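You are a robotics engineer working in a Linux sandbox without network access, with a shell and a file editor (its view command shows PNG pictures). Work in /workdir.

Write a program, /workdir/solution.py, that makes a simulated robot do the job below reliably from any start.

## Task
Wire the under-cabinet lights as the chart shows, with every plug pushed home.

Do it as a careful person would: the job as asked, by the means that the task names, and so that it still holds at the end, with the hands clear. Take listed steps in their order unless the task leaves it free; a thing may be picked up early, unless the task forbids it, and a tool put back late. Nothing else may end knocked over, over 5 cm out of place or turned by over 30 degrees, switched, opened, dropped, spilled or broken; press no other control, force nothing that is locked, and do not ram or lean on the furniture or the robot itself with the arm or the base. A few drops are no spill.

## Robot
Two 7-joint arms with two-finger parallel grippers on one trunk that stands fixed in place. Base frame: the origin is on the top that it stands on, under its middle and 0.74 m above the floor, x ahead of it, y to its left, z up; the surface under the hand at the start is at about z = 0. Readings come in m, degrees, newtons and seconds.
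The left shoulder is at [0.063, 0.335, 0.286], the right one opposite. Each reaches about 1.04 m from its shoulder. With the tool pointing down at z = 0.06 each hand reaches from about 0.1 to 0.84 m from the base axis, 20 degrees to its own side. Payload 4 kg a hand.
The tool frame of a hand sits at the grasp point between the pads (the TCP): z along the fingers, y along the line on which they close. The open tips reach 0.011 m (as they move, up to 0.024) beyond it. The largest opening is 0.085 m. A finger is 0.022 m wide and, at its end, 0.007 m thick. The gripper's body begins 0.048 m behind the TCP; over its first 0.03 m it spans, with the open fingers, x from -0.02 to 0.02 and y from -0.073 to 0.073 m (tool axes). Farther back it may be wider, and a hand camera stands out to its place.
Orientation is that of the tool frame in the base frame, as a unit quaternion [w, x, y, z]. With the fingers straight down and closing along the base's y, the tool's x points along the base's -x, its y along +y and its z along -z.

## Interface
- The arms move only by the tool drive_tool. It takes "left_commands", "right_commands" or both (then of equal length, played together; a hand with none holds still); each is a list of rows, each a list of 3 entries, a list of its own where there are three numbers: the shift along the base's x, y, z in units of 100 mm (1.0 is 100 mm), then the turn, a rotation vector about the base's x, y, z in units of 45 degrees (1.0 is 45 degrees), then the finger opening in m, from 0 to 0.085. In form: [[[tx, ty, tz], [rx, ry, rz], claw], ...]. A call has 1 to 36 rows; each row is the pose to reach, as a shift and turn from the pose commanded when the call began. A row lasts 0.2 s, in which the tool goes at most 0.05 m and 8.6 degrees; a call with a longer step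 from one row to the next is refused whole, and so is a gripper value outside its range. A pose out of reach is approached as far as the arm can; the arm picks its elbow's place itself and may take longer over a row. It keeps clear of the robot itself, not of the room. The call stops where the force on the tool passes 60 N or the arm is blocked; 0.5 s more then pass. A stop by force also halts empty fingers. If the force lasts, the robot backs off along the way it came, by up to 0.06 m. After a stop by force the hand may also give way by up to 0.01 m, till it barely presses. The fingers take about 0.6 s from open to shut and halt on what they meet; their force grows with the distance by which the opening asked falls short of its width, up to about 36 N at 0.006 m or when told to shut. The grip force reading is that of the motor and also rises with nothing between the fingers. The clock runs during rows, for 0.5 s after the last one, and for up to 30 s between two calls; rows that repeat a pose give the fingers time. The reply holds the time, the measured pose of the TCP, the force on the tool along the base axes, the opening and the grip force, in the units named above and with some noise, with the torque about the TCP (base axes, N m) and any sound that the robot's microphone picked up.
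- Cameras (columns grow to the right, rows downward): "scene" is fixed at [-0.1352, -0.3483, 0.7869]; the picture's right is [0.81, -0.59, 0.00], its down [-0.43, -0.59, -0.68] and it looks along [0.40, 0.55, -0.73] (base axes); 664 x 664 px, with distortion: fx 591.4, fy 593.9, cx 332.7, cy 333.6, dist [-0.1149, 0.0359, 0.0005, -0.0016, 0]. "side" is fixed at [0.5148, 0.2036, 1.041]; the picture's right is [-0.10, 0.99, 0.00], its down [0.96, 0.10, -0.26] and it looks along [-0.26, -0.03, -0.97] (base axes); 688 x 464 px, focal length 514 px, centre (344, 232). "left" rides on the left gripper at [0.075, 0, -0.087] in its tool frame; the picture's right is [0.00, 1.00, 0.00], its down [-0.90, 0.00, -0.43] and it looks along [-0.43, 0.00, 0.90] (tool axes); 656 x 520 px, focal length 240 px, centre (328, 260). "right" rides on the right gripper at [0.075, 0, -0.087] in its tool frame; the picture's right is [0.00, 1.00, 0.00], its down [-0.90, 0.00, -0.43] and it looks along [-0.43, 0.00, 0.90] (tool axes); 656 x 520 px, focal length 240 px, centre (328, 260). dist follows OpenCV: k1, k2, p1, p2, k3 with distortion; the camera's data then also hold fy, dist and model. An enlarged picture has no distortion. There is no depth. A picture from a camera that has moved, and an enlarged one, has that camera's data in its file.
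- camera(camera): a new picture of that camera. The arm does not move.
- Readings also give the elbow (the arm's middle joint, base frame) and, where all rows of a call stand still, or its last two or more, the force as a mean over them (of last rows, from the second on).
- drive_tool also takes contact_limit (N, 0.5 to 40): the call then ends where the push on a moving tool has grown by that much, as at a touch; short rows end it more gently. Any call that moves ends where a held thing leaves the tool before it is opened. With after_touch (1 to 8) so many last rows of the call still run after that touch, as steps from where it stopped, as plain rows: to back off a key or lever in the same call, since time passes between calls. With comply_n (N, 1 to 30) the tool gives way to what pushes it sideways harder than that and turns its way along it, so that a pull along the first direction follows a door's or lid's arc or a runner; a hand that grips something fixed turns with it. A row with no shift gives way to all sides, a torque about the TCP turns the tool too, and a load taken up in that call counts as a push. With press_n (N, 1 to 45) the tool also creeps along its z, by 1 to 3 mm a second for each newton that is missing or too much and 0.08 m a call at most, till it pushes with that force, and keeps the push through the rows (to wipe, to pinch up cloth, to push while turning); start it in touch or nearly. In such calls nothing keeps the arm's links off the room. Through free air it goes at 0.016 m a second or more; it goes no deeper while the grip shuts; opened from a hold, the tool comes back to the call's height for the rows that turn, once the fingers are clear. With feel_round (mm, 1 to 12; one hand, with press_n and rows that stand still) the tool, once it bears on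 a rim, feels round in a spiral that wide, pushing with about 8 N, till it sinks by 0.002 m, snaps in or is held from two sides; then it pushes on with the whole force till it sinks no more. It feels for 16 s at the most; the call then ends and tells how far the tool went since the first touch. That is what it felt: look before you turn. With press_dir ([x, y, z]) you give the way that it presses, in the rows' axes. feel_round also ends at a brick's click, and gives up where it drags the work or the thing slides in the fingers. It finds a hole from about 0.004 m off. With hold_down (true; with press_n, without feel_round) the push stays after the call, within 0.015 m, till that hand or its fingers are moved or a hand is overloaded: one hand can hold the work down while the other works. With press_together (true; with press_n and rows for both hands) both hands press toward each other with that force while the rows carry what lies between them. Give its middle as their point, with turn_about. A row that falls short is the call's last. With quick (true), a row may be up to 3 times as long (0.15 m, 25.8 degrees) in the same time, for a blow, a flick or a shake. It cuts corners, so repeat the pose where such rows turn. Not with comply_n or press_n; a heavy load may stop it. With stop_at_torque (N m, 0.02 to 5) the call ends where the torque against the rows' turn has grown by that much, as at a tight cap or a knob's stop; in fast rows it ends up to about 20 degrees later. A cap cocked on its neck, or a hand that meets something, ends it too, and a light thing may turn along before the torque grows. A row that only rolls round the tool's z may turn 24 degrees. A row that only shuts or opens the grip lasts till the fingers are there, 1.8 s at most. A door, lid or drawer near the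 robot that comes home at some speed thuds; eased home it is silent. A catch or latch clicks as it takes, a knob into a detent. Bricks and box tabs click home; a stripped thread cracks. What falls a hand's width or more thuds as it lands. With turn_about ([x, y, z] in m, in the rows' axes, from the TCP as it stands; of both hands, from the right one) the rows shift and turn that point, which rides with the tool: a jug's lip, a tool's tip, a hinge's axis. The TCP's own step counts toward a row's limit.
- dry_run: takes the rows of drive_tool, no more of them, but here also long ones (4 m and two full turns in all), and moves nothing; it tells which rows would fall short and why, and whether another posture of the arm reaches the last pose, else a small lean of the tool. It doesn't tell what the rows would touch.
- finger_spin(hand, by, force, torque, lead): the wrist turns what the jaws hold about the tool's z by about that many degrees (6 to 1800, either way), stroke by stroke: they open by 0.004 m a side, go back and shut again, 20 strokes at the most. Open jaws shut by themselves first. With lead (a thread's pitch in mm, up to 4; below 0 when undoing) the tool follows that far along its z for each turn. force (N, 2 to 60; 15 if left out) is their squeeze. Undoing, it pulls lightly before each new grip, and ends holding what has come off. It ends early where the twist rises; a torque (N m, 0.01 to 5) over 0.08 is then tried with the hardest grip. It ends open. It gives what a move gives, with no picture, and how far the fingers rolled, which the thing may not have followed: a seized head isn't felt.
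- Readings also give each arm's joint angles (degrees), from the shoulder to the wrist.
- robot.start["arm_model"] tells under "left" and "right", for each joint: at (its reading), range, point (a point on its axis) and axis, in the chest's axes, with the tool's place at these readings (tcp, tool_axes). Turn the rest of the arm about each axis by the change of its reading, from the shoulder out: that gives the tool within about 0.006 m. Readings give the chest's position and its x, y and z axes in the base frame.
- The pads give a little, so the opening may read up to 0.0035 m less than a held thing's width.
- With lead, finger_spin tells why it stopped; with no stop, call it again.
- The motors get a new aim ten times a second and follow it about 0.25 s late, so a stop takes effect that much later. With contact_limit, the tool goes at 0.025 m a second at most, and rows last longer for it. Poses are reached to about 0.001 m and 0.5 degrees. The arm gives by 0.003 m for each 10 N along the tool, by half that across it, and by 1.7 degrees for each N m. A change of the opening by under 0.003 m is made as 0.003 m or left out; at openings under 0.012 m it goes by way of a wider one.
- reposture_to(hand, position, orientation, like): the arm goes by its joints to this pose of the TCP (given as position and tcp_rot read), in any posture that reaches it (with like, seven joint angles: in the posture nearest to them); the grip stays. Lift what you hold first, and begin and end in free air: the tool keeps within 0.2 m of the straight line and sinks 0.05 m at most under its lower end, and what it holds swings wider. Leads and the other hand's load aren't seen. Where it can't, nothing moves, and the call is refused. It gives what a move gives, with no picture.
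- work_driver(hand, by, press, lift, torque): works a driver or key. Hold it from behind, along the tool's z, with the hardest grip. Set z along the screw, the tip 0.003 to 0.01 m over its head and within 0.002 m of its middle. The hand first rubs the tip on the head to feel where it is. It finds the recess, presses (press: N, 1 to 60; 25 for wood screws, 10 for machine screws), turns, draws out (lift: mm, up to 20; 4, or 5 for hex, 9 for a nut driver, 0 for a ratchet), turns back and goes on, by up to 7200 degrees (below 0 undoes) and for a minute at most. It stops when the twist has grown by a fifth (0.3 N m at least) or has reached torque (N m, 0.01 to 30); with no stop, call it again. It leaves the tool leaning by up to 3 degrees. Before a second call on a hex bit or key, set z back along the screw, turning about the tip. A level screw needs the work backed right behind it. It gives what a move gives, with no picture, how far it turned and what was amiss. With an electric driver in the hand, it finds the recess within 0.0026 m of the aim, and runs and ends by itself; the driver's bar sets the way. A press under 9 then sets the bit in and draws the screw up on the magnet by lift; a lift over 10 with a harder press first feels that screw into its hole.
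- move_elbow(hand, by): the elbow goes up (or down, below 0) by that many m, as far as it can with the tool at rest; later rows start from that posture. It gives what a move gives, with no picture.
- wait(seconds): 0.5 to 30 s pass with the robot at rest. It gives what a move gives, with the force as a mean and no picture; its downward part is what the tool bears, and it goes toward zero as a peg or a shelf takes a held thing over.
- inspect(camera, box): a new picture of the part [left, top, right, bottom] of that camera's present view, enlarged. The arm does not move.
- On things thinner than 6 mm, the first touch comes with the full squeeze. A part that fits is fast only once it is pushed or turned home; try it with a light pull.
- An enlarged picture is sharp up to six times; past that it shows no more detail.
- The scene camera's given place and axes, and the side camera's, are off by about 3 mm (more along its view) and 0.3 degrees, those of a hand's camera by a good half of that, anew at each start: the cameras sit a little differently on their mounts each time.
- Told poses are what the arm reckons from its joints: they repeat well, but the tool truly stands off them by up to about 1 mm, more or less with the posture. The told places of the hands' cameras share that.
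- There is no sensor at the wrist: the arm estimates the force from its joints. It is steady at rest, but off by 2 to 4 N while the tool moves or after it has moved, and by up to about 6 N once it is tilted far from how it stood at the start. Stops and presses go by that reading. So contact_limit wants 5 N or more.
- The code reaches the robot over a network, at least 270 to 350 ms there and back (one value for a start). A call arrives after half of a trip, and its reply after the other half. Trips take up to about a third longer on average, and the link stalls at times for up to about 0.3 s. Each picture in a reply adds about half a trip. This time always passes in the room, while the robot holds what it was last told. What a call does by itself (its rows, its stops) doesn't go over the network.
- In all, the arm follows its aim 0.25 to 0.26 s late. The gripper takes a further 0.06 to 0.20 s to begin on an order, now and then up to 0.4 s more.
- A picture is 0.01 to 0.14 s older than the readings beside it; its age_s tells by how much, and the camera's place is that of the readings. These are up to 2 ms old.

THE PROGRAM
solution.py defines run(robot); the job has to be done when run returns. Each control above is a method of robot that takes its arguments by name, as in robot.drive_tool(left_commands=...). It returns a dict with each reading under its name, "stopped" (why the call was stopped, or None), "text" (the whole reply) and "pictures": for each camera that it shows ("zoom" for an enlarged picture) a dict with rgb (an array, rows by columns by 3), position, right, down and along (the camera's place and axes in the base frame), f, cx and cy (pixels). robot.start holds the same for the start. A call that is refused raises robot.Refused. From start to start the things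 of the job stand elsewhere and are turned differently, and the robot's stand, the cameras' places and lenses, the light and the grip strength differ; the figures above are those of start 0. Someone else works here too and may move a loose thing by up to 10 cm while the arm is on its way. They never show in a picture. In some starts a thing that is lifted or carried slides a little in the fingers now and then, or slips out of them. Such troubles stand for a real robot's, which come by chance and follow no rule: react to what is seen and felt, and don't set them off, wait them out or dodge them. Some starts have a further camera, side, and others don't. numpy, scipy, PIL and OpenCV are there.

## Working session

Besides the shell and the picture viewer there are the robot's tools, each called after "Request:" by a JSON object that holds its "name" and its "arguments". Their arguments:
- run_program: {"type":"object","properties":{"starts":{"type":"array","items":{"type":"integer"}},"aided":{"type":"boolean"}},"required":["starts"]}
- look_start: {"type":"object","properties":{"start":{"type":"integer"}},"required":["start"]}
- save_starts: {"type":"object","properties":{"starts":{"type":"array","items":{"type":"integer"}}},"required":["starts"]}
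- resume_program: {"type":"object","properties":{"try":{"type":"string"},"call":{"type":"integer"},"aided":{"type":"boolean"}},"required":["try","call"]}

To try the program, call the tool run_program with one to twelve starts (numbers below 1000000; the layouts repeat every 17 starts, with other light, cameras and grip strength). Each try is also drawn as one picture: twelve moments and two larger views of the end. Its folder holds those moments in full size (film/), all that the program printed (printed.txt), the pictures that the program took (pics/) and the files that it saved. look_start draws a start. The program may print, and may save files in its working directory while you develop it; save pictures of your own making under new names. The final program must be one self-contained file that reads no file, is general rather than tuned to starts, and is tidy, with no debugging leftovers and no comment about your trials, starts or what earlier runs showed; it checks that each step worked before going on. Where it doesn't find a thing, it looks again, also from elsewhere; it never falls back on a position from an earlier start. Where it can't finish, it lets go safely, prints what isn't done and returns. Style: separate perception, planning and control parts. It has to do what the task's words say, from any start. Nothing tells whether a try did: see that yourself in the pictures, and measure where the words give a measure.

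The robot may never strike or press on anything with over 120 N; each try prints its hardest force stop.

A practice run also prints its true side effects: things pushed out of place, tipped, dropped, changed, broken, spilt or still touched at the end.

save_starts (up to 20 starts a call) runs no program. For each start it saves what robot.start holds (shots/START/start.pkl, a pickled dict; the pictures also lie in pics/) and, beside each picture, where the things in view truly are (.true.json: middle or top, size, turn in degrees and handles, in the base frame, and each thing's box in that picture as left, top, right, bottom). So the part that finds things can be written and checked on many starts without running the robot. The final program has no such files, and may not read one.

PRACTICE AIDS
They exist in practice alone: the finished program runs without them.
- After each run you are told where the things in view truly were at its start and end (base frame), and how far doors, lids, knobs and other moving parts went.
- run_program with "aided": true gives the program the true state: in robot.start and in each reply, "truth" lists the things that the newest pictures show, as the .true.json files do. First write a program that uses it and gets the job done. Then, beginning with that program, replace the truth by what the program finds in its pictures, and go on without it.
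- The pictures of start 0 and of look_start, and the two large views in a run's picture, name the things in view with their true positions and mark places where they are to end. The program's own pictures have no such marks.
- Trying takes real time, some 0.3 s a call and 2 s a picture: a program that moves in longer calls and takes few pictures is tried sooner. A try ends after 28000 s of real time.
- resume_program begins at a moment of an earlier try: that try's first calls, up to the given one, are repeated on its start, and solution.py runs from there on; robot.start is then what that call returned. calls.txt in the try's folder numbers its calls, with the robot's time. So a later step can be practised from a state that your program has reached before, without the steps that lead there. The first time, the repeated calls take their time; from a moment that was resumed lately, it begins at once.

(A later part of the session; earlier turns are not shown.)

```bash
cd /workdir && cat src/30_plug.py src/40_leads.py
```

```text
# =============================================================================
# Perception: the exact pose of one plug
# =============================================================================

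def box_corners(xs, ys, zs):
    return np.array(list(itertools.product(xs, ys, zs)))


def rings(*sections):
    angles = np.linspace(0, 2 * np.pi, 24, endpoint=False)
    return np.array([[x, r * np.cos(a), r * np.sin(a)] for x, r in sections for a in angles])


GLARE = 0.5  # pixels
PLUG_PARTS = {
    "body": box_corners((-BODY_LENGTH, 0.0), (-BODY_HALF, BODY_HALF), (-BODY_HALF, BODY_HALF)),
    "sleeve": rings((-BODY_LENGTH, SLEEVE_RADII[0]), (-PLUG_TAIL, SLEEVE_RADII[1])),
    "pin": rings((0.0, PIN_RADIUS), (0.0065, PIN_RADIUS), (0.008, 0.0023), (0.0093, 0.0014), (PIN_LENGTH, 0.0002)),
}


def depth_inside(hull, pixels):
    """How far pixels lie within a convex outline (below zero outside it)."""
    sides = unit(np.roll(hull, -1, axis=0) - hull)
    inward = np.column_stack([-sides[:, 1], sides[:, 0]])
    return np.min(pixels @ inward.T - np.sum(hull * inward, axis=1), axis=1)


def hull_order(pixels):
    return cv2.convexHull(pixels.astype(np.float32), returnPoints=False).ravel()


def plug_outline(view, pose, hidden_by):
    """Points (plug axes) on a plug's outline, their outward normals, and which are the pin's."""
    scale = view.focal[0] / view.camera.local(pose.origin)[2]
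    hulls, samples = {}, {}
    for name, corners in PLUG_PARTS.items():
        pixels = view.project(pose.point(corners))
        order = hull_order(pixels)
        hulls[name] = pixels[order]
        ring = np.append(order, order[0])
        sides = np.diff(pixels[ring], axis=0)
        run = np.append(0, np.cumsum(np.linalg.norm(sides, axis=1)))
        at = np.arange(0.5, run[-1], 0.0006 * scale)
        side = np.searchsorted(run, at) - 1
        share = ((at - run[side]) / (run[side + 1] - run[side]))[:, None]
        points = corners[ring[side]] * (1 - share) + corners[ring[side + 1]] * share
        samples[name] = points, unit(sides[side])[:, ::-1] * [1, -1]
    blockers = [pixels[hull_order(pixels)] for pixels in map(view.project, hidden_by)]
    kept = []
    for name, (points, normals) in samples.items():
        pixels = view.project(pose.point(points))
        free = view.shows(pixels, 2.0)
        for hull in [hull for other, hull in hulls.items() if other != name] + blockers:
            free &= depth_inside(hull, pixels) < -0.0004 * scale
        if name == "sleeve":
            free &= (points[:, 0] > -PLUG_TAIL + 0.0003) | (np.abs(points[:, 1]) > CORD_RADIUS)
        kept.append((points[free], normals[free], np.full(free.sum(), name == "pin")))
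    return [np.concatenate(column) for column in zip(*kept)]


class EdgeImage:
    """Tells how strongly a picture changes from plug to background across an outline."""

    def __init__(self, view, colour, near):
        self.view = view
        self.scale = view.focal[0] / view.camera.local(near)[2]
        blur = max(0.7, 0.00012 * self.scale)
        brightness = np.float32(np.percentile(view.rgb[::8, ::8], 70) + 20)
        shades = cv2.GaussianBlur(view.rgb.astype(np.float32), (0, 0), blur) / brightness
        self.sign = 1.0 if colour == "black" else -1.0
        self.channel = 2 if colour == "black" else 0
        self.slopes = [cv2.Sobel(shades, cv2.CV_32F, dx, 1 - dx, scale=np.hypot(blur, 1.0) / 8) for dx in (1, 0)]

    def strength(self, pixels, normals, on_pin):
        """Pixels come as rows, one row for each outline point."""
        x, y = np.moveaxis(np.clip(pixels, -99, 9999).astype(np.float32), -1, 0)
        slope_x, slope_y = (cv2.remap(slope, x, y, cv2.INTER_LINEAR) for slope in self.slopes)
        across = slope_x * normals[:, None, :1] + slope_y * normals[:, None, 1:]
        along = slope_y * normals[:, None, :1] - slope_x * normals[:, None, 1:]
        painted = self.sign * across[..., self.channel] - 0.5 * np.abs(along[..., self.channel])
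        metal = np.abs(across).max(axis=-1) - 0.5 * np.abs(along).max(axis=-1)
        return np.maximum(np.where(on_pin[:, None], metal, painted), 0)


@dataclass
class PlugFit:
    pose: Frame
    body_match: float
    end_match: float

    @property
    def match(self):
        return (self.body_match + self.end_match) / 2


def fit_plug(edges, guess, expected, spread, searches, hidden_by=()):
    """Fits the plug's outline to the picture's edges, starting from guess.

    `spread` is how far the pose may be from `expected` (metres and radians, plug axes).
    Glare widens or narrows the outline all round, so that is fitted along with the pose.
    """
    view, scale = edges.view, edges.scale
    tolerance = max(0.6, 0.00015 * scale)
    middle = Frame(np.array([-BODY_LENGTH / 2, 0.0, 0.0]), np.eye(3))
    anchor, to_front = expected @ middle, middle.inverse()
    offset = anchor.inverse() @ guess @ middle
    values = np.append(np.concatenate([offset.origin, Rotation.from_matrix(offset.axes).as_rotvec()]) / spread, 0.0)

    def pose_of(values):
        return anchor.nudged(values[:6] * spread) @ to_front

    for search in searches:
        points, normals, on_pin = plug_outline(view, pose_of(values), hidden_by)
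        if len(points) < 12:
            return PlugFit(guess, 0.0, 0.0)
        pixels = view.project(pose_of(values).point(points))
        steps = np.linspace(-1, 1, 81) * max(search * scale, 2.5)
        strength = edges.strength(pixels[:, None] + normals[:, None] * steps[:, None], normals, on_pin)
        peaks = (strength == ndimage.maximum_filter1d(strength, 5, axis=1)) & (np.abs(steps) < steps[-1])
        favoured = np.minimum(strength, 0.1 + 0.2 * strength) * peaks * (1 - 0.6 * (steps / steps[-1]) ** 2)
        best = favoured.argmax(axis=1)
        found = (strength * peaks)[np.arange(len(best)), best] > np.where(on_pin, 0.015, 0.03)
        targets = np.sum(pixels * normals, axis=1) + steps[best]

        def misses(values):
            glare = values[6] * GLARE * ~on_pin
            return np.sum(view.project(pose_of(values).point(points)) * normals, axis=1) + glare - targets

        values = robust_fit(lambda values: 0.5 * misses(values)[found] / tolerance, values,
                            soft=max(0.5, 0.125 * steps[-1] / tolerance), rounds=4)
    matched = found & (np.abs(misses(values)) < 2.5 * tolerance)
    on_body = (points[:, 0] >= -BODY_LENGTH - 1e-6) & ~on_pin
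    return PlugFit(pose_of(values), matched[on_body].sum() / max(on_body.sum(), 1),
                   matched[~on_body].sum() / max((~on_body).sum(), 1))


def fit_lying_plug(edges, guess):
    """The pose of a plug on the table, where it may rest on a cord."""
    spread = np.array([0.01, 0.01, 0.0006, 0.05, 0.05, 0.3])
    return fit_plug(edges, guess, guess, spread, (0.004, 0.003, 0.002, 0.001, 0.0005))


def finger_blocks(tool, width):
    """The corners of both fingertips, with a margin."""
    xs, zs = (-FINGER_HALF_WIDTH, FINGER_HALF_WIDTH), (-0.03, FINGER_REACH)
    return [tool.point(box_corners(xs, (side * width / 2, side * 0.03), zs)) for side in (-1, 1)]


def fit_held_plug(view, colour, tool, expected):
    """The pose of the plug between the fingers, where it may have slid or swivelled, or None."""
    edges, hidden_by = EdgeImage(view, colour, expected.origin), finger_blocks(tool, 2 * BODY_HALF)
    searches = (0.003, 0.002, 0.001, 0.0005)
    best = fit_plug(edges, expected, expected, np.array([0.003, 0.0007, 0.001, 0.01, 0.04, 0.01]), searches, hidden_by)
    if min(best.body_match, best.end_match) < 0.7:
        spread = np.array([0.006, 0.0007, 0.003, 0.01, 0.2, 0.01])
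        for slide, pitch in itertools.product((0.0, 0.005, -0.005, 0.01, -0.01), (0, 15, -15)):
            guess = expected @ frame([slide - BODY_LENGTH / 2, 0, 0], pitch=pitch) @ frame([BODY_LENGTH / 2, 0, 0])
            fit = fit_plug(edges, guess, expected, spread, searches, hidden_by)
            best = fit if fit.match > max(best.match + 0.05, 0.68) else best
    return best.pose if best.match > 0.55 else None


def seated_gap(view, colour, seat):
    """How far the plug in a socket stands out from its seat, or None where no plug shows clearly."""
    edges = EdgeImage(view, colour, seat.origin)
    over_board = [seat.point(box_corners((BOARD_FRONT, 0.02), (-0.02, 0.02), (-0.008, 0.008)))]
    spread, searches = np.array([0.004, 0.0015, 0.0005, 0.3, 0.03, 0.03]), (0.003, 0.002, 0.001, 0.0005)
    guesses = [seat @ frame([-gap, 0.0, 0.0]) for gap in (0.0, 0.003, 0.006)]
    fit = max((fit_plug(edges, guess, guess, spread, searches, over_board) for guess in guesses),
              key=lambda fit: fit.match)
    return -seat.local(fit.pose.origin)[0] if fit.match > 0.7 else None


# =============================================================================
# Perception: the leads on the table
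# =============================================================================

COLOURS = ("black", "white")
OTHER_COLOUR = {"black": "white", "white": "black"}


@dataclass(eq=False)
class Plug:
    """A plug, loose or in a socket. `doubts` tells how much speaks against each other plug as its mate."""
    colour: str
    pose: Frame
    socket: str = None
    mate: "Plug" = None
    cord: np.ndarray = None
    doubts: dict = field(default_factory=dict)
    mishaps: int = 0

    @property
    def middle(self):
        return self.pose.point([-BODY_LENGTH / 2, 0.0, 0.0])

    @property
    def tail(self):
        return self.pose.point([-PLUG_TAIL, 0.0, 0.0])

    @property
    def certainty(self):
        return min((doubt for other, doubt in self.doubts.items() if other is not self.mate), default=np.inf)

    def lies_like(self, other):
        return np.linalg.norm(self.middle - other.middle) < 0.014 and angle_between(self.pose, other.pose) < 35


def patch(xs, ys, z, step=0.001):
    """A grid of points on a level rectangle."""
    columns, rows = (int(round((high - low) / step)) + 1 for low, high in (xs, ys))
    return plane_grid(np.array([xs[0], ys[0], z]), np.array([step, 0, 0]), np.array([0, step, 0]), columns, rows)


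class TableMap:
    """The table before the board as seen from one place: how white and how black each cell is."""
    CELL, HEIGHT = 0.001, 0.004

    def __init__(self, views, board, pillars, centre=(-0.21, 0.0), reach=(0.24, 0.66)):
        self.views, self.board = views, board
        self.low = np.array(centre[:2]) - reach
        columns, rows = np.ceil(np.array(reach) / self.CELL).astype(int) * 2
        self.grid = plane_grid(board.point([*self.low, self.HEIGHT]), board.axes[:, 0] * self.CELL,
                               board.axes[:, 1] * self.CELL, columns, rows)
        self.seen = np.zeros((rows, columns), bool)
        self.layers = {colour: np.zeros((rows, columns), np.float32) for colour in COLOURS}
        for view in views:
            self._paint(view, pillars)

    def _paint(self, view, pillars):
        colours, seen = view.sample(self.grid)
        local = view.camera.local(self.grid)
        seen &= local[..., 1] < FINGERS_IN_VIEW * local[..., 2]
        seen &= self.board.local(self.grid)[..., 0] < BOARD_FRONT - 0.002
        sight = self.grid[..., :2] - view.camera.origin[:2]
        for centre, radius in pillars:
            offset = centre - view.camera.origin[:2]
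            share = np.clip(sight @ offset / np.maximum(np.sum(sight ** 2, axis=-1), 1e-9), 0, 1)
            seen &= np.linalg.norm(sight * share[..., None] - offset, axis=-1) > radius
        if seen.sum() < 100:
            return
        table = np.median(colours[seen], axis=0)
        shade = colours / table
        tint = (shade[..., 0] - shade[..., 2]) / (shade[..., 0] + shade[..., 2] + 0.1)
        neutral = max((table[2] - table[0]) / (table[2] + table[0]), 0.1)
        whiteness = np.clip((shade[..., 0] - 1.08) / 0.4, 0, 1) * np.clip(2.5 * tint / neutral - 0.3, 0, 1)
        self.layers["white"][seen] = whiteness[seen]
        self.layers["black"][seen] = np.clip((0.68 - shade[..., 2]) / 0.25, 0, 1)[seen]
        self.seen |= seen

    def cells(self, points):
        """Where points in space show in the map (column, row), parallax included."""
        eye = self.views[0].camera.origin
        flat = eye + (points - eye) * (self.HEIGHT - eye[2]) / (points[..., 2:] - eye[2])
        return (self.board.local(flat)[..., :2] - self.low) / self.CELL

    def points(self, cells, height):
        """The points at that height which show in these cells."""
        eye = self.views[0].camera.origin
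        cells = np.asarray(cells, float)
        flat = self.board.point(np.concatenate([self.low + cells * self.CELL,
                                                np.full_like(cells[..., :1], self.HEIGHT)], axis=-1))
        return eye + (flat - eye) * (height - eye[2]) / (self.HEIGHT - eye[2])

    def read(self, layer, cells, outside=0.0):
        return ndimage.map_coordinates(layer, np.moveaxis(cells, -1, 0)[::-1], order=1, cval=outside)

    def at(self, layer, points, outside=0.0):
        return self.read(layer, self.cells(points), outside)

    def view_of(self, point):
        """The picture that has this point farthest from its borders."""
        return max(self.views, key=lambda view: np.min(view.size / 2 - np.abs(view.project(point) - view.size / 2)))

    def cover(self, plug):
        """Which cells that plug hides, with a small margin."""
        cover, half = np.zeros(self.seen.shape, np.uint8), BODY_HALF + 0.002
        corners = box_corners((-BODY_LENGTH - 0.002, 0.002), (-half, half), (-BODY_HALF, BODY_HALF))
        cv2.fillConvexPoly(cover, cv2.convexHull(np.int32(np.round(self.cells(plug.pose.point(corners))))), 1)
        ends = self.cells(plug.pose.point([[PIN_LENGTH - 0.002, 0, 0], [0.002 - PLUG_TAIL, 0, 0]]))
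        return cv2.polylines(cover, [np.int32(np.round(ends))], False, 1, 11)

    def clutter(self, plug, cord=None):
        """Which cells hold something other than that plug and that stretch of its cord."""
        own, other = (np.uint8(self.layers[colour] > 0.7) for colour in (plug.colour, OTHER_COLOUR[plug.colour]))
        if cord is not None:
            cv2.polylines(own, [np.int32(np.round(self.cells(cord)))], False, 0, 9)
        taken = (own | other) * (1 - self.cover(plug))
        return cv2.morphologyEx(taken, cv2.MORPH_OPEN, np.ones((2, 2), np.uint8)).astype(np.float32)


def plug_patterns(cell):
    """For each heading: a pattern that answers to a whole plug, and one that covers its body."""
    half = int(0.032 / cell)
    row, column = np.mgrid[-2 * half - 0.5:2 * half + 1, -2 * half - 0.5:2 * half + 1] * cell / 2
    zones = [((-0.012, 0.012), (0.0, 0.005), 1.0), ((-0.012, 0.012), (0.011, 0.015), -0.4),
             ((-0.028, -0.014), (0.0, 0.0025), 0.3), ((-0.027, -0.019), (0.007, 0.011), -0.2),
             ((0.026, 0.031), (0.0, 0.004), -0.2), ((0.018, 0.023), (0.005, 0.009), -0.2)]
    for heading in np.arange(0.0, 360.0, 10.0):
        cos, sin = np.cos(np.radians(heading)), np.sin(np.radians(heading))
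        x, y = column * cos + row * sin, np.abs(row * cos - column * sin)
        masks = [((x > xs[0]) & (x < xs[1]) & (y >= ys[0]) & (y < ys[1])).astype(np.float32) for xs, ys, _ in zones]
        masks = [cv2.resize(mask, None, fx=0.5, fy=0.5, interpolation=cv2.INTER_AREA) for mask in masks]
        yield heading, sum(mask * (zone[2] / mask.sum()) for mask, zone in zip(masks, zones)), masks[0] / masks[0].sum()


def plug_merit(table, colour, fit):
    """How well a fit explains the picture: its outline, a cord at its tail, and a bare pin at its front."""
    def shade(layer, xs, half=0.001):
        return table.at(table.layers[layer], fit.pose.point(patch(xs, (-half, half), 0.0))).max(axis=0).mean()

    merit = fit.body_match + fit.end_match + shade(colour, (-0.042, -0.029), 0.002)
    if colour == "black":
        return merit + 0.5 * shade("white", (0.004, 0.008)) - 0.5 * shade("black", (0.005, 0.009), 0.0)
    return merit + 0.5 - 0.7 * shade("white", (0.013, 0.018), 0.002)


def find_loose_plugs(table, colour, seated=()):
    """All plugs of that colour that lie in the map, the clearest first."""
    layer = cv2.resize(table.layers[colour], None, fx=0.5, fy=0.5, interpolation=cv2.INTER_AREA)
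    score, headings = np.zeros_like(layer), np.zeros_like(layer)
    for heading, whole, body in plug_patterns(2 * table.CELL):
        answer = cv2.filter2D(layer, -1, whole, borderType=cv2.BORDER_CONSTANT)
        answer *= cv2.filter2D(layer, -1, body, borderType=cv2.BORDER_CONSTANT) > 0.55
        headings[answer > score] = heading
        score = np.maximum(score, answer)
    rows, columns = np.nonzero((score == ndimage.maximum_filter(score, 5)) & (score > 0.5))
    rated = []
    for index in np.argsort(-score[rows, columns])[:16]:
        row, column = rows[index], columns[index]
        middle = table.points(2 * np.array([column, row]) + 0.5, BODY_HALF)
        edges = EdgeImage(table.view_of(middle), colour, middle)
        for flip in (0, 180):
            guess = frame(middle, table.board.heading + headings[row, column] + flip) @ frame([BODY_LENGTH / 2, 0, 0])
            fit = fit_lying_plug(edges, guess)
            if fit.body_match > 0.45:
                rated.append((plug_merit(table, colour, fit), Plug(colour, fit.pose)))
    plugs = []
    for merit, plug in sorted(rated, key=lambda entry: -entry[0]):
        if merit > 2.0 and not any(overlap(table, plug, other) for other in [*plugs, *seated]):
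            plugs.append(plug)
    return plugs


def overlap(table, plug, other):
    """Whether the bodies of two plugs show in the same place."""
    spine = patch((-BODY_LENGTH + 0.004, -0.004), (0.0, 0.0), 0.0, 0.002)[0]
    first, second = table.cells(plug.pose.point(spine)), table.cells(other.pose.point(spine))
    return np.linalg.norm(first[:, None] - second, axis=-1).min() * table.CELL < 0.006


class CordTracer:
    """Follows a cord from a plug through the map, keeping all smooth ways open at crossings."""
    STEP, BEAM, HOPELESS = 4.0, 500, 120.0
    BENDS = np.radians([0, 4, -4, 8, -8, 13, -13, 19, -19, 27, -27, 36, -36])

    def __init__(self, table, colour):
        self.table = table
        own, other = table.layers[colour], table.layers[OTHER_COLOUR[colour]]
        likeness = np.clip(cv2.GaussianBlur(own, (0, 0), 1.0) / 0.85, 0, 1)
        covered = cv2.dilate(other, np.ones((3, 3), np.uint8))
        self.toll = np.where(table.seen, 4.0 * (1 - likeness) ** 2 * (1 - 0.85 * covered), 0.5).astype(np.float32)

    def _exit(self, plug):
        """Where and which way the cord leaves a plug in the map, and how much longer its droop makes it look."""
        tail, middle = self.table.cells(plug.tail), self.table.cells(plug.middle)
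        foot = self.table.cells(plug.tail * [1, 1, 0] + CORD_RADIUS * UP)
        droop = np.dot(foot - tail, unit(tail - middle)) * self.table.CELL - (plug.tail[2] - CORD_RADIUS) ** 2 / 0.11
        return tail, np.arctan2(*(tail - middle)[::-1]), droop

    def trace(self, plug, others):
        """(cost, the cord's points) for each other plug that the cord may end at, and under None for no end."""
        tail, angle, droop = self._exit(plug)
        places = tail + np.linspace(-2, 2, 5)[:, None] * [-np.sin(angle), np.cos(angle)]
        angles, bends, costs = np.full(5, angle), np.zeros(5), np.zeros(5)
        history, endings = [(places, np.arange(5))], {}
        exits = [self._exit(other) for other in others]
        stride = self.STEP * self.table.CELL
        for count in range(1, int((CORD_LENGTH + 0.05) / stride)):
            parents = np.repeat(np.arange(len(places)), len(self.BENDS))
            new_bends = np.tile(self.BENDS, len(places))
            angles = angles[parents] + new_bends
            strides = self.STEP * np.column_stack([np.cos(angles), np.sin(angles)])
            places = places[parents] + strides
            tolls = self.table.read(self.toll, np.stack([places, places - strides / 2]), 0.5).mean(axis=0)
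            costs = costs[parents] + tolls + (new_bends / 0.3) ** 2 + ((new_bends - bends[parents]) / 0.3) ** 2
            order = np.argsort(costs)
            keys = np.round(np.column_stack([places / 1.5, angles % (2 * np.pi) / 0.14])[order]) @ [1e7, 1e3, 1]
            keep = order[np.sort(np.unique(keys, return_index=True)[1])[:self.BEAM]]
            places, angles, bends, costs = places[keep], angles[keep], new_bends[keep], costs[keep]
            history.append((places, parents[keep]))
            if count * stride < CORD_LENGTH:
                endings[None] = (costs.min(), count, costs.argmin())
            for other, (end, end_angle, end_droop) in zip(others, exits):
                spread = 0.008 if plug.socket or other.socket else 0.005
                misfit = ((count * stride - droop - end_droop - CORD_LENGTH) / spread) ** 2
                totals = (costs + min(misfit, 12 + 0.1 * misfit, 50) + np.sum((places - end) ** 2, axis=1) / 4
                          + 10 * (1 + np.cos(angles - end_angle)))
                if totals.min() < endings.get(other, (self.HOPELESS,))[0]:
                    endings[other] = (totals.min(), count, totals.argmin())
        return {other: (cost, self._walk_back(history, *where)) for other, (cost, *where) in endings.items()}

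    def _walk_back(self, history, count, index):
        cells = []
        for places, parents in history[count::-1]:
            cells.append(places[index])
            index = parents[index]
        return self.table.points(np.array(cells[::-1]), CORD_RADIUS)


def pairings(plugs):
    """All ways to pair these plugs off; a plug paired with None has its mate out of sight."""
    if not plugs:
        yield []
        return
    for mate in [None, *plugs[1:]]:
        for rest in pairings([plug for plug in plugs[1:] if plug is not mate]):
            yield [(plugs[0], mate), *rest]


def pair_off(table, plugs, earlier, expected):
    """Gives each plug its mate and cord, from the cords in the map and from what was known earlier.

    `earlier` maps a plug to its earlier self; `expected` is how many plugs there must be.
    """
    tracer = CordTracer(table, plugs[0].colour)
    traces = {plug: tracer.trace(plug, [other for other in plugs if other is not plug]) for plug in plugs}
    known = {plug: earlier[plug].doubts for plug in plugs if plug in earlier}
    still_there = set(earlier.values())

    def remembered(plug, mate):
        doubts = known.get(plug, {})
        if mate in earlier and earlier[mate] in doubts:
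            return doubts[earlier[mate]]
        return min((doubt for other, doubt in doubts.items() if other not in still_there), default=0.0)

    def cost(plug, mate):
        if mate is None:
            seen = min(traces[plug][None][0], 40) + (15 if len(plugs) != expected else 60)
        else:
            seen = min(traces[a].get(b, (tracer.HOPELESS,))[0] for a, b in ((plug, mate), (mate, plug)))
        return seen + 0.2 * min(remembered(plug, mate), 80)

    costs = {(plug, mate): cost(plug, mate) for plug in plugs for mate in [None, *plugs] if mate is not plug}
    totals = {}
    for pairing in pairings(plugs):
        pairs = pairing + [(mate, plug) for plug, mate in pairing if mate is not None]
        total = sum(costs[pair] for pair in pairs)
        for pair in pairs:
            totals[pair] = min(total, totals.get(pair, np.inf))
    best = min(totals.values())
    for plug in plugs:
        plug.doubts = {mate: total - best for (one, mate), total in totals.items() if one is plug}
        plug.mate = min(plug.doubts, key=plug.doubts.get)
        forward, backward = traces[plug].get(plug.mate), traces.get(plug.mate, {}).get(plug)
        plug.cord = forward[1] if forward else backward[1][::-1] if backward else traces[plug][None][1]


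def find_leads(table, colour, before, seated, expected):
    """The loose plugs of a colour, paired off among themselves and with the seated ones that lack a seated mate."""
    loose = find_loose_plugs(table, colour, seated)[:expected + 2]
    waiting = [plug for plug in seated if plug.colour == colour and not (plug.mate and plug.mate.socket)]
    earlier = {plug: plug for plug in waiting}
    for plug, old in itertools.product(loose, before):
        if old.colour == colour and plug.lies_like(old) and plug not in earlier and old not in earlier.values():
            earlier[plug], plug.mishaps = old, old.mishaps
    if loose or waiting:
        pair_off(table, loose + waiting, earlier, expected + len(waiting))
    return loose


def finger_room(table, plug):
    """How high the fingertips must stay to take a loose plug, or None where it is covered or hemmed in."""
    clutter = table.clutter(plug)
    bulky = cv2.morphologyEx(clutter, cv2.MORPH_OPEN, cv2.getStructuringElement(cv2.MORPH_ELLIPSE, (7, 7)))
    ground = frame(plug.pose.origin * [1, 1, 0], plug.pose.heading)

    def area(layer, xs, ys, z=TableMap.HEIGHT):
        return np.array([table.at(layer, ground.point(patch(xs, ys, z) * [1, side, 1])).sum() for side in (1, -1)])

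    if area(table.layers[OTHER_COLOUR[plug.colour]], (-0.025, -0.003), (0.0, 0.004), 2 * BODY_HALF).sum() > 18:
        return None
    if area(bulky, (-0.027, -0.003), (0.008, 0.018)).max() > 10:
        return None
    if area(clutter, (-0.030, 0.003), (0.008, 0.012)).min() > 4:
        return None
    return HIGH_TIPS if area(clutter, (-0.029, -0.001), (0.008, 0.019)).max() > 3 else LOW_TIPS


def is_touched(table, plug):
    """Whether another cord seems to lie on a loose plug, or right against it. One at the pin counts most."""
    rim = cv2.dilate(table.cover(plug), cv2.getStructuringElement(cv2.MORPH_ELLIPSE, (5, 5)))
    touches = np.argwhere(rim * table.clutter(plug, plug.cord[:6]))[:, ::-1]
    at_pin = plug.pose.local(table.points(touches, plug.middle[2]))[:, 0] > 0
    return len(touches) + 2 * at_pin.sum() > 11


def find_cord(table, colour, point, heading):
    """The point of the cord that runs by near the given one, or None."""
    across = frame(point, heading)
    strip = patch((-0.003, 0.003), (-0.012, 0.012), 0.0)
    profile = ndimage.uniform_filter1d(table.at(table.layers[colour], across.point(strip)).mean(axis=1), 3)
    best = np.argmax(profile - 15 * np.abs(strip[:, 0, 1]))
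    return across.point([0.0, strip[best, 0, 1], 0.0]) if profile[best] > 0.45 else None


def cords_between_pads(table, point, heading):
    """How many cords' worth of things the pads would shut on at that point."""
    pads = frame(point, heading).point(patch((-FINGER_HALF_WIDTH, FINGER_HALF_WIDTH), (-0.01, 0.01), 0.0))
    taken = sum(table.at((layer > 0.7).astype(np.float32), pads) for layer in table.layers.values())
    return taken.sum(axis=0).mean() * table.CELL / (2 * CORD_RADIUS)
```

```bash
cd /workdir && cat src/70_hand.py src/80_job.py
```

```text
# =============================================================================
# Control: one hand
# =============================================================================

LIGHT_PUSH, FIRM_PUSHES, EXTRA_PUSH = 14, (24, 24, 30, 36), 8  # newtons
CORD_PULL, PLUG_PULL = 12, 40
ROCKING = (0.3, 0.6, 0.9, 1.2, 1.5, 1.5, 1.5, 1.2, 0.9, 0.6, 0.3, 0.0, 0.0)  # shares of a lean to take back


class Setback(Exception):
    """A step did not work out, and has to be planned anew from a fresh look."""


class Hand:
    """One arm with its gripper and camera."""
    ROWS_A_CALL = 21

    def __init__(self, robot, side, arm):
        self.robot, self.side, self.arm = robot, side, arm
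        self.calibration = None
        self.readings = robot.start
        self.opening = FULLY_OPEN
        self.unseated_a_plug = False
        self.first_pose = self.pose
        self.wide_view = View.of(robot.start["pictures"][side])
        self.mount = self.pose.inverse() @ self.wide_view.camera

    @property
    def pose(self):
        w, x, y, z = self.readings[f"{self.side}_tcp_rot"]
        return Frame(np.array(self.readings[f"{self.side}_position"]), Rotation.from_quat([x, y, z, w]).as_matrix())

    @property
    def force(self):
        return np.array(self.readings[f"{self.side}_force"])

    @property
    def width(self):
        return self.readings[f"{self.side}_gripper_width"]

    @property
    def joints(self):
        return self.readings[f"{self.side}_joint angles"]

    @property
    def twist(self):
        return self.arm.twist_sign * self.joints[6]

    @property
    def contorted(self):
        """Whether the shoulder has turned over, which leaves its joints little room."""
        return abs(self.joints[0] - self.arm.plain_joints(self.pose)[0]) > 85

    @property
    def holds_plug(self):
        return self.opening == 0 and abs(self.width - 2 * BODY_HALF + 0.0005) < 0.0022

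    @property
    def holds_cord(self):
        return self.opening == 0 and 0.0007 < self.width < 0.0045

    @property
    def board(self):
        return self.calibration.board

    @property
    def heard_snap(self):
        return self._heard("snap")

    def _heard(self, sound):
        return any(line.startswith("heard") and sound in line for line in self.readings["text"].splitlines())

    def _drive(self, base, poses, **options):
        rows = [[((pose.origin - base.origin) / 0.1).tolist(),
                 (Rotation.from_matrix(pose.axes @ base.axes.T).as_rotvec(degrees=True) / 45).tolist(),
                 self.opening] for pose in poses]
        self.readings = self.robot.drive_tool(**{f"{self.side}_commands": rows}, **options)
        self.unseated_a_plug |= self._heard("pop")
        return not self.readings["stopped"] and "out of reach" not in self.readings["text"]

    def follow(self, path, **options):
        """Drives through these poses, and tells whether it came to the last."""
        base = self.pose
        poses = [pose for start, end in zip([base, *path], path) for pose in interpolate(start, end, 0.045, 0.0, 8.3)]
        for first in range(0, len(poses), self.ROWS_A_CALL):
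            part = poses[first:first + self.ROWS_A_CALL]
            if not self._drive(base, part, **options):
                return False
            base = part[-1]
        return True

    def move(self, goal, step=0.02, **options):
        """Goes straight to the goal and comes to rest there."""
        return self.follow(approach(self.pose, goal, step), **options)

    def stay(self, rows, **options):
        return self._drive(self.pose, [self.pose] * rows, **options)

    def ease_off(self, way):
        """Takes back a push along that way."""
        for _ in range(3):
            if -np.dot(self.force, way) > 6:
                self.stay(6, press_n=3, press_dir=way.tolist())

    def set_opening(self, opening):
        self.opening = opening
        self.stay(3)

    def recover(self):
        """Brings the arm to an easy pose near by, and into a plain posture."""
        rest = rest_pose(self.arm, self.pose)
        if not self.follow([*self.arm.route(self.pose, rest), rest]) or self.contorted:
            orientation = np.roll(Rotation.from_matrix(rest.axes).as_quat(), 1)
            with contextlib.suppress(self.robot.Refused):
                self.readings = self.robot.reposture_to(
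                    hand=self.side, position=rest.origin.tolist(), orientation=orientation.tolist(),
                    like=self.arm.plain_joints(rest).tolist())

    def travel(self, goal, then=(), opening=None):
        """Goes through free air to the goal, with the wrist wound so that the poses in `then` can follow."""
        self.opening = self.opening if opening is None else opening
        for last_try in (False, False, True):
            cost, route = plan_route(self.arm, self.pose, self.twist, goal, then)
            if np.isfinite(cost) and self.follow([*route, goal]) and (last_try or not self.contorted):
                return
            self.recover()
        raise Setback(f"the {self.side} hand found no way to {goal.origin.round(2)}")

    def park(self):
        self.travel(park_pose(self.arm, self.pose, self.twist), opening=FULLY_OPEN)

    def grip_at(self, pose):
        """Comes down round a plug with the fingers a little open, shuts them, and tells whether it has it."""
        self.opening = PLUG_OPENING
        arrived = self.move(backed(pose, 0.02), 0.01) and self.move(pose, contact_limit=9)
        if arrived and pose.local(self.pose.origin)[2] > -0.003:
            self.set_opening(0.0)
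        return self.holds_plug

    def carry(self, path, **options):
        """Takes the held plug through these poses."""
        if not (self.holds_plug and self.follow(path, **options) and self.holds_plug):
            raise Setback("the plug did not arrive")

    def let_go(self):
        if self.opening < PLUG_OPENING:
            self.set_opening(PLUG_OPENING)
        if self.pose.origin[2] < TRANSIT_HEIGHT - 0.005:
            self.move(backed(self.pose, 0.045), 0.015)

    def picture(self, box=None):
        """A view as the robot tells it, enlarged to the box if there is one."""
        if box is None:
            return View.of(self.robot.camera(camera=self.side)["pictures"][self.side])
        return View.of(self.robot.inspect(camera=self.side, box=[int(round(edge)) for edge in box])["pictures"]["zoom"])

    def picture_of(self, points, margin):
        """A view as the robot tells it, enlarged to these points and a margin round them."""
        wide = replace(self.wide_view, camera=self.pose @ self.mount)
        pixels = wide.project(np.array(points))
        border = margin * wide.focal / wide.camera.local(np.array(points))[:, 2].min()
        low, high = pixels.min(axis=0) - border, pixels.max(axis=0) + border
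        half = wide.size / 2 * np.clip(np.max((high - low) / wide.size), 1 / 5, 1)
        centre = np.clip((low + high) / 2, half, wide.size - half)
        return self.picture([*(centre - half), *(centre + half)])

    def look_at(self, points, margin):
        return self.calibration.corrected(self.picture_of(points, margin))

    def look_down(self):
        """Views that together show all that lies on the near side of the fingers."""
        (width, height), centre = self.wide_view.size, self.wide_view.centre
        rows = centre[1] + FINGERS_IN_VIEW * self.wide_view.focal[1]
        columns = rows * width / height
        return [self.calibration.corrected(self.picture([left, 0, left + columns, rows]))
                for left in (0, width - columns)]

    def sight_sockets(self, told_view, names, search):
        """Adds the sockets in the view to the calibration, and gives their pixels."""
        view = self.calibration.corrected(told_view)
        pixels = {name: find_socket(view, self.board, name, search) for name in names}
        pixels = {name: pixel for name, pixel in pixels.items() if pixel is not None}
        for name, pixel in pixels.items():
            self.calibration.add(told_view, name, pixel)
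        self.calibration.solve()
        return pixels

    def calibrate(self, board):
        """Sights sockets from several sides, and tells whether they are where the board should have them."""
        self.calibration = Calibration(board)
        for name, poses in calibration_poses(self.arm, board)[:2]:
            names = [name, *neighbours(name)]
            self.travel(poses[0], poses[1:], FULLY_OPEN)
            for pose in poses:
                self.move(pose, 0.04)
                places = self.board.point([socket_place(name) for name in names])
                self.sight_sockets(self.picture_of(places, 0.016), names, 0.012)
            if self.calibration.solve() >= 4:
                return True
        return False


# =============================================================================
# Control: plugging in and pulling
# =============================================================================

def look_closely(hand, point, reach):
    return TableMap([hand.look_at([point], reach)], hand.board, (), hand.board.local(point), (0.06, 0.06))


def take(hand, step, seated):
    """Grips the plug of a transfer or relay after a close look at it, and gives its pose in the tool's axes."""
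    plug, path = step.plug, step.path(hand.arm, hand.board)
    hand.travel(path[0], path[1:], FULLY_OPEN)
    table = look_closely(hand, plug.middle, 0.045)
    found = next((other for other in find_loose_plugs(table, plug.colour, seated) if other.lies_like(plug)), None)
    if found is None:
        raise Setback("the plug is no longer there")
    plug.pose = found.pose
    clearance = finger_room(table, plug)
    if clearance is None:
        plug.mishaps += 1
        raise Setback("the plug is covered")
    if not hand.grip_at(step.grasp(clearance)):
        raise Setback("the fingers did not get the plug")
    return hold_of(hand.pose, plug.pose)


def aim(hand, transfer, hold):
    """Looks at the held plug and its socket together, and gives the seat and the hold as they are."""
    expected = hand.pose @ hold
    told = hand.picture_of([transfer.seat(hand.board).origin, expected.point([-PLUG_TAIL, 0, 0])], 0.012)
    pixel = hand.sight_sockets(told, [transfer.socket], 0.005).get(transfer.socket)
    view, seat = hand.calibration.corrected(told), transfer.seat(hand.board)
    if pixel is not None:
        seat = Frame(nearest_on_ray(view, pixel, seat.origin), seat.axes)
    hold = hand.pose.inverse() @ (fit_held_plug(view, transfer.plug.colour, hand.pose, expected) or expected)
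    if fingers_lead(hold) > -0.0005:
        raise Setback("the plug has slid too deep into the fingers")
    return seat, hold


def enter(hand, seat, hold):
    """Pushes lightly, feeling round if need be, and tells whether the pin is in the socket."""
    def gap():
        return -seat.local((hand.pose @ hold).origin)[0]

    way = seat.axes[:, 0]
    hand.follow([hand.pose.shifted(way * (gap() + 0.001))], contact_limit=7)
    if not hand.heard_snap and hand.holds_plug:
        hand.stay(10, press_n=LIGHT_PUSH, press_dir=way.tolist())
    if gap() > PIN_LENGTH - 0.002 and not hand.heard_snap and hand.holds_plug:
        hand.stay(3, press_n=LIGHT_PUSH, press_dir=way.tolist(), feel_round=4)
    return hand.heard_snap or gap() < PIN_LENGTH - 0.002


def push_home(hand, seat, hold):
    """Pushes harder and harder till the plug snaps, and tells whether it did.

    A push drives the tool aside and makes it lean, and both bind the pin. So the pushes take turns
    at giving way sideways and at rocking the plug back through square. The snap comes a little
    short of flush, so one harder push follows it.
    """
    way, last_force = seat.axes[:, 0], LIGHT_PUSH
    for force, rocking in itertools.product(FIRM_PUSHES, (False, True)):
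        plug = hand.pose @ hold
        if hand.heard_snap or not hand.holds_plug or seat.local(plug.origin)[0] > 0.004:
            break
        if rocking:
            lean = np.clip(Rotation.from_matrix(plug.axes.T @ seat.axes).as_rotvec(), -0.06, 0.06)
            hand.follow([plug.nudged([0, 0, 0, *(share * lean)]) @ hold.inverse() for share in ROCKING],
                        press_n=force, press_dir=way.tolist())
        else:
            hand.stay(10, press_n=force, press_dir=way.tolist(), comply_n=3)
        last_force = force
    snapped = hand.heard_snap
    if snapped and hand.holds_plug:
        hand.stay(8, press_n=min(last_force + EXTRA_PUSH, max(FIRM_PUSHES)), press_dir=way.tolist(), comply_n=3)
    return snapped


def draw_back(hand, transfer, hold):
    """Draws the held plug straight off its socket, and back to where it is offered."""
    way = transfer.seat(hand.board).axes[:, 0]
    hand.ease_off(way)
    hand.carry([hand.pose.shifted(-0.015 * way)], contact_limit=PLUG_PULL)
    hand.carry(approach(hand.pose, transfer.offer(hand.board, hold)))


def leave_seated(hand, seat):
    hand.ease_off(seat.axes[:, 0])
    hand.let_go()


def plug_in(hand, transfer, hold):
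    """Carries the held plug to its socket and pushes it home. One that won't go is put back where it lay."""
    grasp = hand.pose
    try:
        offer = transfer.offer(hand.board, hold)
        hand.carry([*carry_path(hand.arm, grasp, offer), offer], contact_limit=CORD_PULL)
        for _ in range(3):
            seat, hold = aim(hand, transfer, hold)
            for gap in (PIN_LENGTH + 0.004, PIN_LENGTH + 0.003):
                hand.carry(approach(hand.pose, before_seat(seat, hold, gap)))
            entered = enter(hand, seat, hold)
            if entered and push_home(hand, seat, hold):
                leave_seated(hand, seat)
                return True
            draw_back(hand, transfer, hold)
            if entered:
                raise Setback("the plug did not snap home")
        raise Setback("the pin did not find the socket")
    except Setback:
        if hand.holds_plug:
            hand.follow(carry_path(hand.arm, hand.pose, grasp.shifted(0.003 * UP)), contact_limit=CORD_PULL)
        raise


def push_again(hand, transfer, gap):
    """Takes a plug anew that stands out of its socket by about that gap, and tells whether it snaps home now.

    If it doesn't, something is caught behind it. It is then drawn out and laid down, to be freed.
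    """
    seat, hold = transfer.seat(hand.board), hold_of(transfer.grasp(), transfer.plug.pose)
    grip = before_seat(seat, hold, gap)
    hand.travel(backed(grip, HOVER), [grip], PLUG_OPENING)
    if not hand.grip_at(grip):
        raise Setback("the plug is not in its socket")
    if push_home(hand, seat, hold):
        leave_seated(hand, seat)
        return True
    draw_back(hand, transfer, hold)
    aside = hand.pose.shifted(-0.025 * seat.axes[:, 0])
    hand.follow([aside, aside.shifted((BODY_HALF + 0.004 - SOCKET_HEIGHT) * UP)], contact_limit=CORD_PULL)
    hand.let_go()
    return False


def lay_over(hand, relay, seated):
    """Takes a plug and lays it down at the relay's goal, or where its cord holds it back."""
    take(hand, relay, seated)
    release = relay.release(hand.pose)
    if not hand.follow(carry_path(hand.arm, hand.pose, release), contact_limit=CORD_PULL):
        hand.follow([hand.pose.at_height(release.origin[2])], contact_limit=CORD_PULL)
    hand.let_go()


def pull(hand, tug):
    """Pinches a cord after a close look at it, drags it, and lays it down."""
    path = tug.path()
    hand.travel(path[0], path[1:], FULLY_OPEN)
    table = look_closely(hand, tug.point, 0.04)
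    point = find_cord(table, tug.colour, tug.point, tug.heading)
    if point is None:
        raise Setback("the cord is no longer there")
    if cords_between_pads(table, point, tug.heading) > 1.5:
        raise Setback("the fingers would catch another cord as well")
    tug = replace(tug, point=point)
    hand.opening = tug.opening
    if hand.move(backed(tug.pinch(), 0.015), 0.012) and hand.move(tug.pinch(0.005), 0.01):
        hand.follow([hand.pose.shifted(-0.009 * UP)], contact_limit=6)
        hand.move(hand.pose.shifted(0.0005 * UP))
        hand.set_opening(0.0)
    if not hand.holds_cord:
        raise Setback("the fingers did not get the cord")
    lifted = hand.pose.shifted(0.016 * UP)
    there = lifted.shifted(tug.shift)
    hand.follow([lifted, there, there.shifted(-0.011 * UP)], contact_limit=CORD_PULL)
    hand.let_go()


# =============================================================================
# Control: the job
# =============================================================================

class Job:
    ROUNDS, STEPS_A_PLUG = 4, 14
    HOME_GAP = 0.0012
    LOOKS_ROUND = ((0.0, 0.0, 0.0), (-0.1, 0.0, 0.12), (-0.05, -0.15, 0.12), (-0.05, 0.1, 0.12))
    LOOKS_ASIDE = (0.0, -0.16, 0.16, -0.36, 0.36)

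    def __init__(self, robot):
        self.robot = robot
        chest = Frame(np.array(robot.start["chest position"]), np.array(robot.start["chest axes"]).T)
        self.arms = {side: ArmModel(robot.start["arm_model"][side], chest) for side in ("left", "right")}
        self.hands = {side: Hand(robot, side, arm) for side, arm in self.arms.items()}
        self.pillars = [(chest.origin[:2], 0.11)] + [(arm.foot, 0.07) for arm in self.arms.values()]
        self.board, self.working = None, None
        self.links, self.loose = [], []
        self.seated, self.transfers, self.standing_out = {}, {}, {}

    def do(self):
        if self.locate_board() and self.study_chart():
            for _ in range(self.ROUNDS):
                for socket, gap in self.standing_out.items():
                    self.attempt(self.mend, socket, gap)
                for link in self.links:
                    while not self.is_wired(link) and self.seat_a_plug(link):
                        continue
                self.check_plugs()
                if all(map(self.is_wired, self.links)) and not self.standing_out:
                    return

    def is_wired(self, link):
        return all(end in self.seated for end in link.ends)

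    def attempt(self, action, *arguments):
        """The result of an action, or None, with the hands free again, where it met a setback."""
        try:
            return action(*arguments)
        except (Setback, self.robot.Refused):
            for hand in self.hands.values():
                hand.let_go()
            return None

    def use(self, side):
        """Gives that hand, with the other one parked out of its way."""
        if side != self.working:
            for hand in self.hands.values():
                if hand.side != side:
                    hand.park()
            self.working = side
        return self.hands[side]

    def look_from(self, place, pitch, leeway):
        """Brings a hand's camera to about that place (board axes), and gives the hand."""
        side, pose = plan_look(self.arms, self.working, self.board, place, pitch, leeway)
        hand = self.use(side)
        hand.travel(pose, opening=FULLY_OPEN)
        return hand

    def locate_board(self):
        """Finds the board and calibrates both hands on it, with new pictures from elsewhere if need be."""
        views = [View.of(picture) for picture in self.robot.start["pictures"].values()]
        for shift in self.LOOKS_ROUND:
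            if any(shift):
                for hand in self.hands.values():
                    hand.follow(hand.arm.route(hand.pose, hand.first_pose.shifted(shift)))
                views = [hand.picture() for hand in self.hands.values()]
                views.append(View.of(self.robot.camera(camera="scene")["pictures"]["scene"]))
            board = find_board(views)
            if board is not None and self.attempt(self.settle_on, board):
                return True
        return False

    def settle_on(self, board):
        self.board, self.working = board, None
        for arm in self.arms.values():
            arm.board = board
        for arm, other in itertools.permutations(self.arms.values()):
            arm.other_hand = park_place(other)
        return all(self.use(side).calibrate(board) for side in self.hands)

    def study_chart(self):
        for y, height in ((0.0, 0.28), (0.08, 0.24), (-0.08, 0.24), (0.2, 0.32), (-0.2, 0.32)):
            self.links = self.attempt(self.look_at_chart, y, height) or []
            if self.links:
                return True
        return False

    def look_at_chart(self, y, height):
        hand = self.look_from([0.03, y, height], 44, 0.05)
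        corners = chart_face(hand.board).point(box_corners((-y - 0.33, -y + 0.33), (-0.16, 0.0), (0.0,)))
        return read_chart(hand.look_at(corners, 0.0), hand.board)

    def seat_a_plug(self, link):
        """Gets one more of the link's plugs into its socket, and tells whether it did."""
        empty, idle, pinched = set(link.ends) - set(self.seated), 0, []
        looks = itertools.cycle(link.place + aside for aside in self.LOOKS_ASIDE)
        look = next(looks)
        for tries in range(self.STEPS_A_PLUG):
            table, step = self.attempt(self.survey, look), None
            if table is not None:
                options = next_plugs(link, self.links, self.loose, self.seated, table.board, bold=idle >= 2)
                step = plan_step(Situation(self.arms, self.working, table, list(self.seated), tries, pinched), options)
            if step is None:
                idle, look = idle + 1, next(looks)
            else:
                idle = 0
                self.attempt(self.carry_out, step, pinched)
            if any(hand.unseated_a_plug for hand in self.hands.values()):
                self.check_plugs()
            if empty & set(self.seated):
                return True
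        return False

    def carry_out(self, step, pinched):
        if isinstance(step, Tug):
            pinched.append(step.point)
            pull(self.use(step.side), step)
            return
        step.plug.mishaps += 1
        if isinstance(step, Relay):
            lay_over(self.use(step.side), step, self.seated.values())
        else:
            self.connect(step)

    def survey(self, y):
        """Looks down on the table at that place along the board, and finds the leads there."""
        hand = self.look_from([-0.135, y, 0.30], 0, 0.12)
        table = TableMap(hand.look_down(), hand.board, self.pillars)
        seated, before, self.loose = list(self.seated.values()), self.loose, []
        for colour in COLOURS:
            expected = sum(link.colour == colour and end not in self.seated for link in self.links for end in link.ends)
            if expected:
                self.loose += find_leads(table, colour, before, seated, expected)
        return table

    def connect(self, transfer):
        hand, plug, socket = self.use(transfer.side), transfer.plug, transfer.socket
        hold = take(hand, transfer, self.seated.values())
        snapped = self.attempt(plug_in, hand, transfer, hold)
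        if not snapped and self.is_empty(socket):
            raise Setback("the socket is still empty")
        plug.socket, plug.pose = socket, transfer.seat(hand.board)
        self.seated[socket], self.transfers[socket] = plug, transfer
        self.loose.remove(plug)
        if not snapped:
            self.mend(socket, PIN_LENGTH / 2)

    def mend(self, socket, gap):
        """Sees to a plug that stands out of its socket."""
        transfer = self.transfers[socket]
        hand = self.use(transfer.side)
        if not self.attempt(push_again, hand, transfer, gap):
            self.strike_off_if_empty(socket)
        hand.unseated_a_plug = False

    def strike_off_if_empty(self, socket):
        if self.attempt(self.is_empty, socket):
            self.seated.pop(socket).socket = None

    def is_empty(self, socket):
        hand = self.look_from([-0.03, SOCKETS[socket], 0.11], 30, 0.04)
        view = hand.look_at([hand.board.point(socket_place(socket))], 0.012)
        return find_socket(view, hand.board, socket, 0.004) is not None

    def measure_gaps(self, sockets):
        """How far the plugs stand out of these neighbouring sockets, as seen from above."""
        hand = self.look_from([0.02, np.mean([SOCKETS[socket] for socket in sockets]), 0.11], 0, 0.04)
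        seats = {socket: self.transfers[socket].seat(hand.board) for socket in sockets}
        view = hand.look_at([seat.point([-BODY_LENGTH, 0.0, 0.0]) for seat in seats.values()], 0.022)
        return {socket: seated_gap(view, self.seated[socket].colour, seat) for socket, seat in seats.items()}

    def check_plugs(self):
        """Looks whether every plug is still home, and notes those that stand out or have come off."""
        self.standing_out = {}
        for hand in self.hands.values():
            hand.unseated_a_plug = False
        for group in socket_groups(self.seated):
            for socket, gap in (self.attempt(self.measure_gaps, group) or dict.fromkeys(group)).items():
                if gap is None or gap > self.HOME_GAP:
                    self.strike_off_if_empty(socket)
                    if gap is not None and socket in self.seated:
                        self.standing_out[socket] = gap

    def finish(self):
        """Takes the hands clear, and prints what isn't done."""
        for hand in self.hands.values():
            hand.let_go()
        if self.working is not None:
            self.attempt(self.hands[self.working].park)
        if not self.links:
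            print("Not done: nothing is wired, since the board was not found or the chart could not be read.")
        for link in self.links:
            if not self.is_wired(link):
                print(f"Not done: the {link}.")
        for socket in self.standing_out:
            print(f"Not done: the plug in {socket} is not pushed home.")


def run(robot):
    job = Job(robot)
    try:
        job.do()
    finally:
        job.finish()
```

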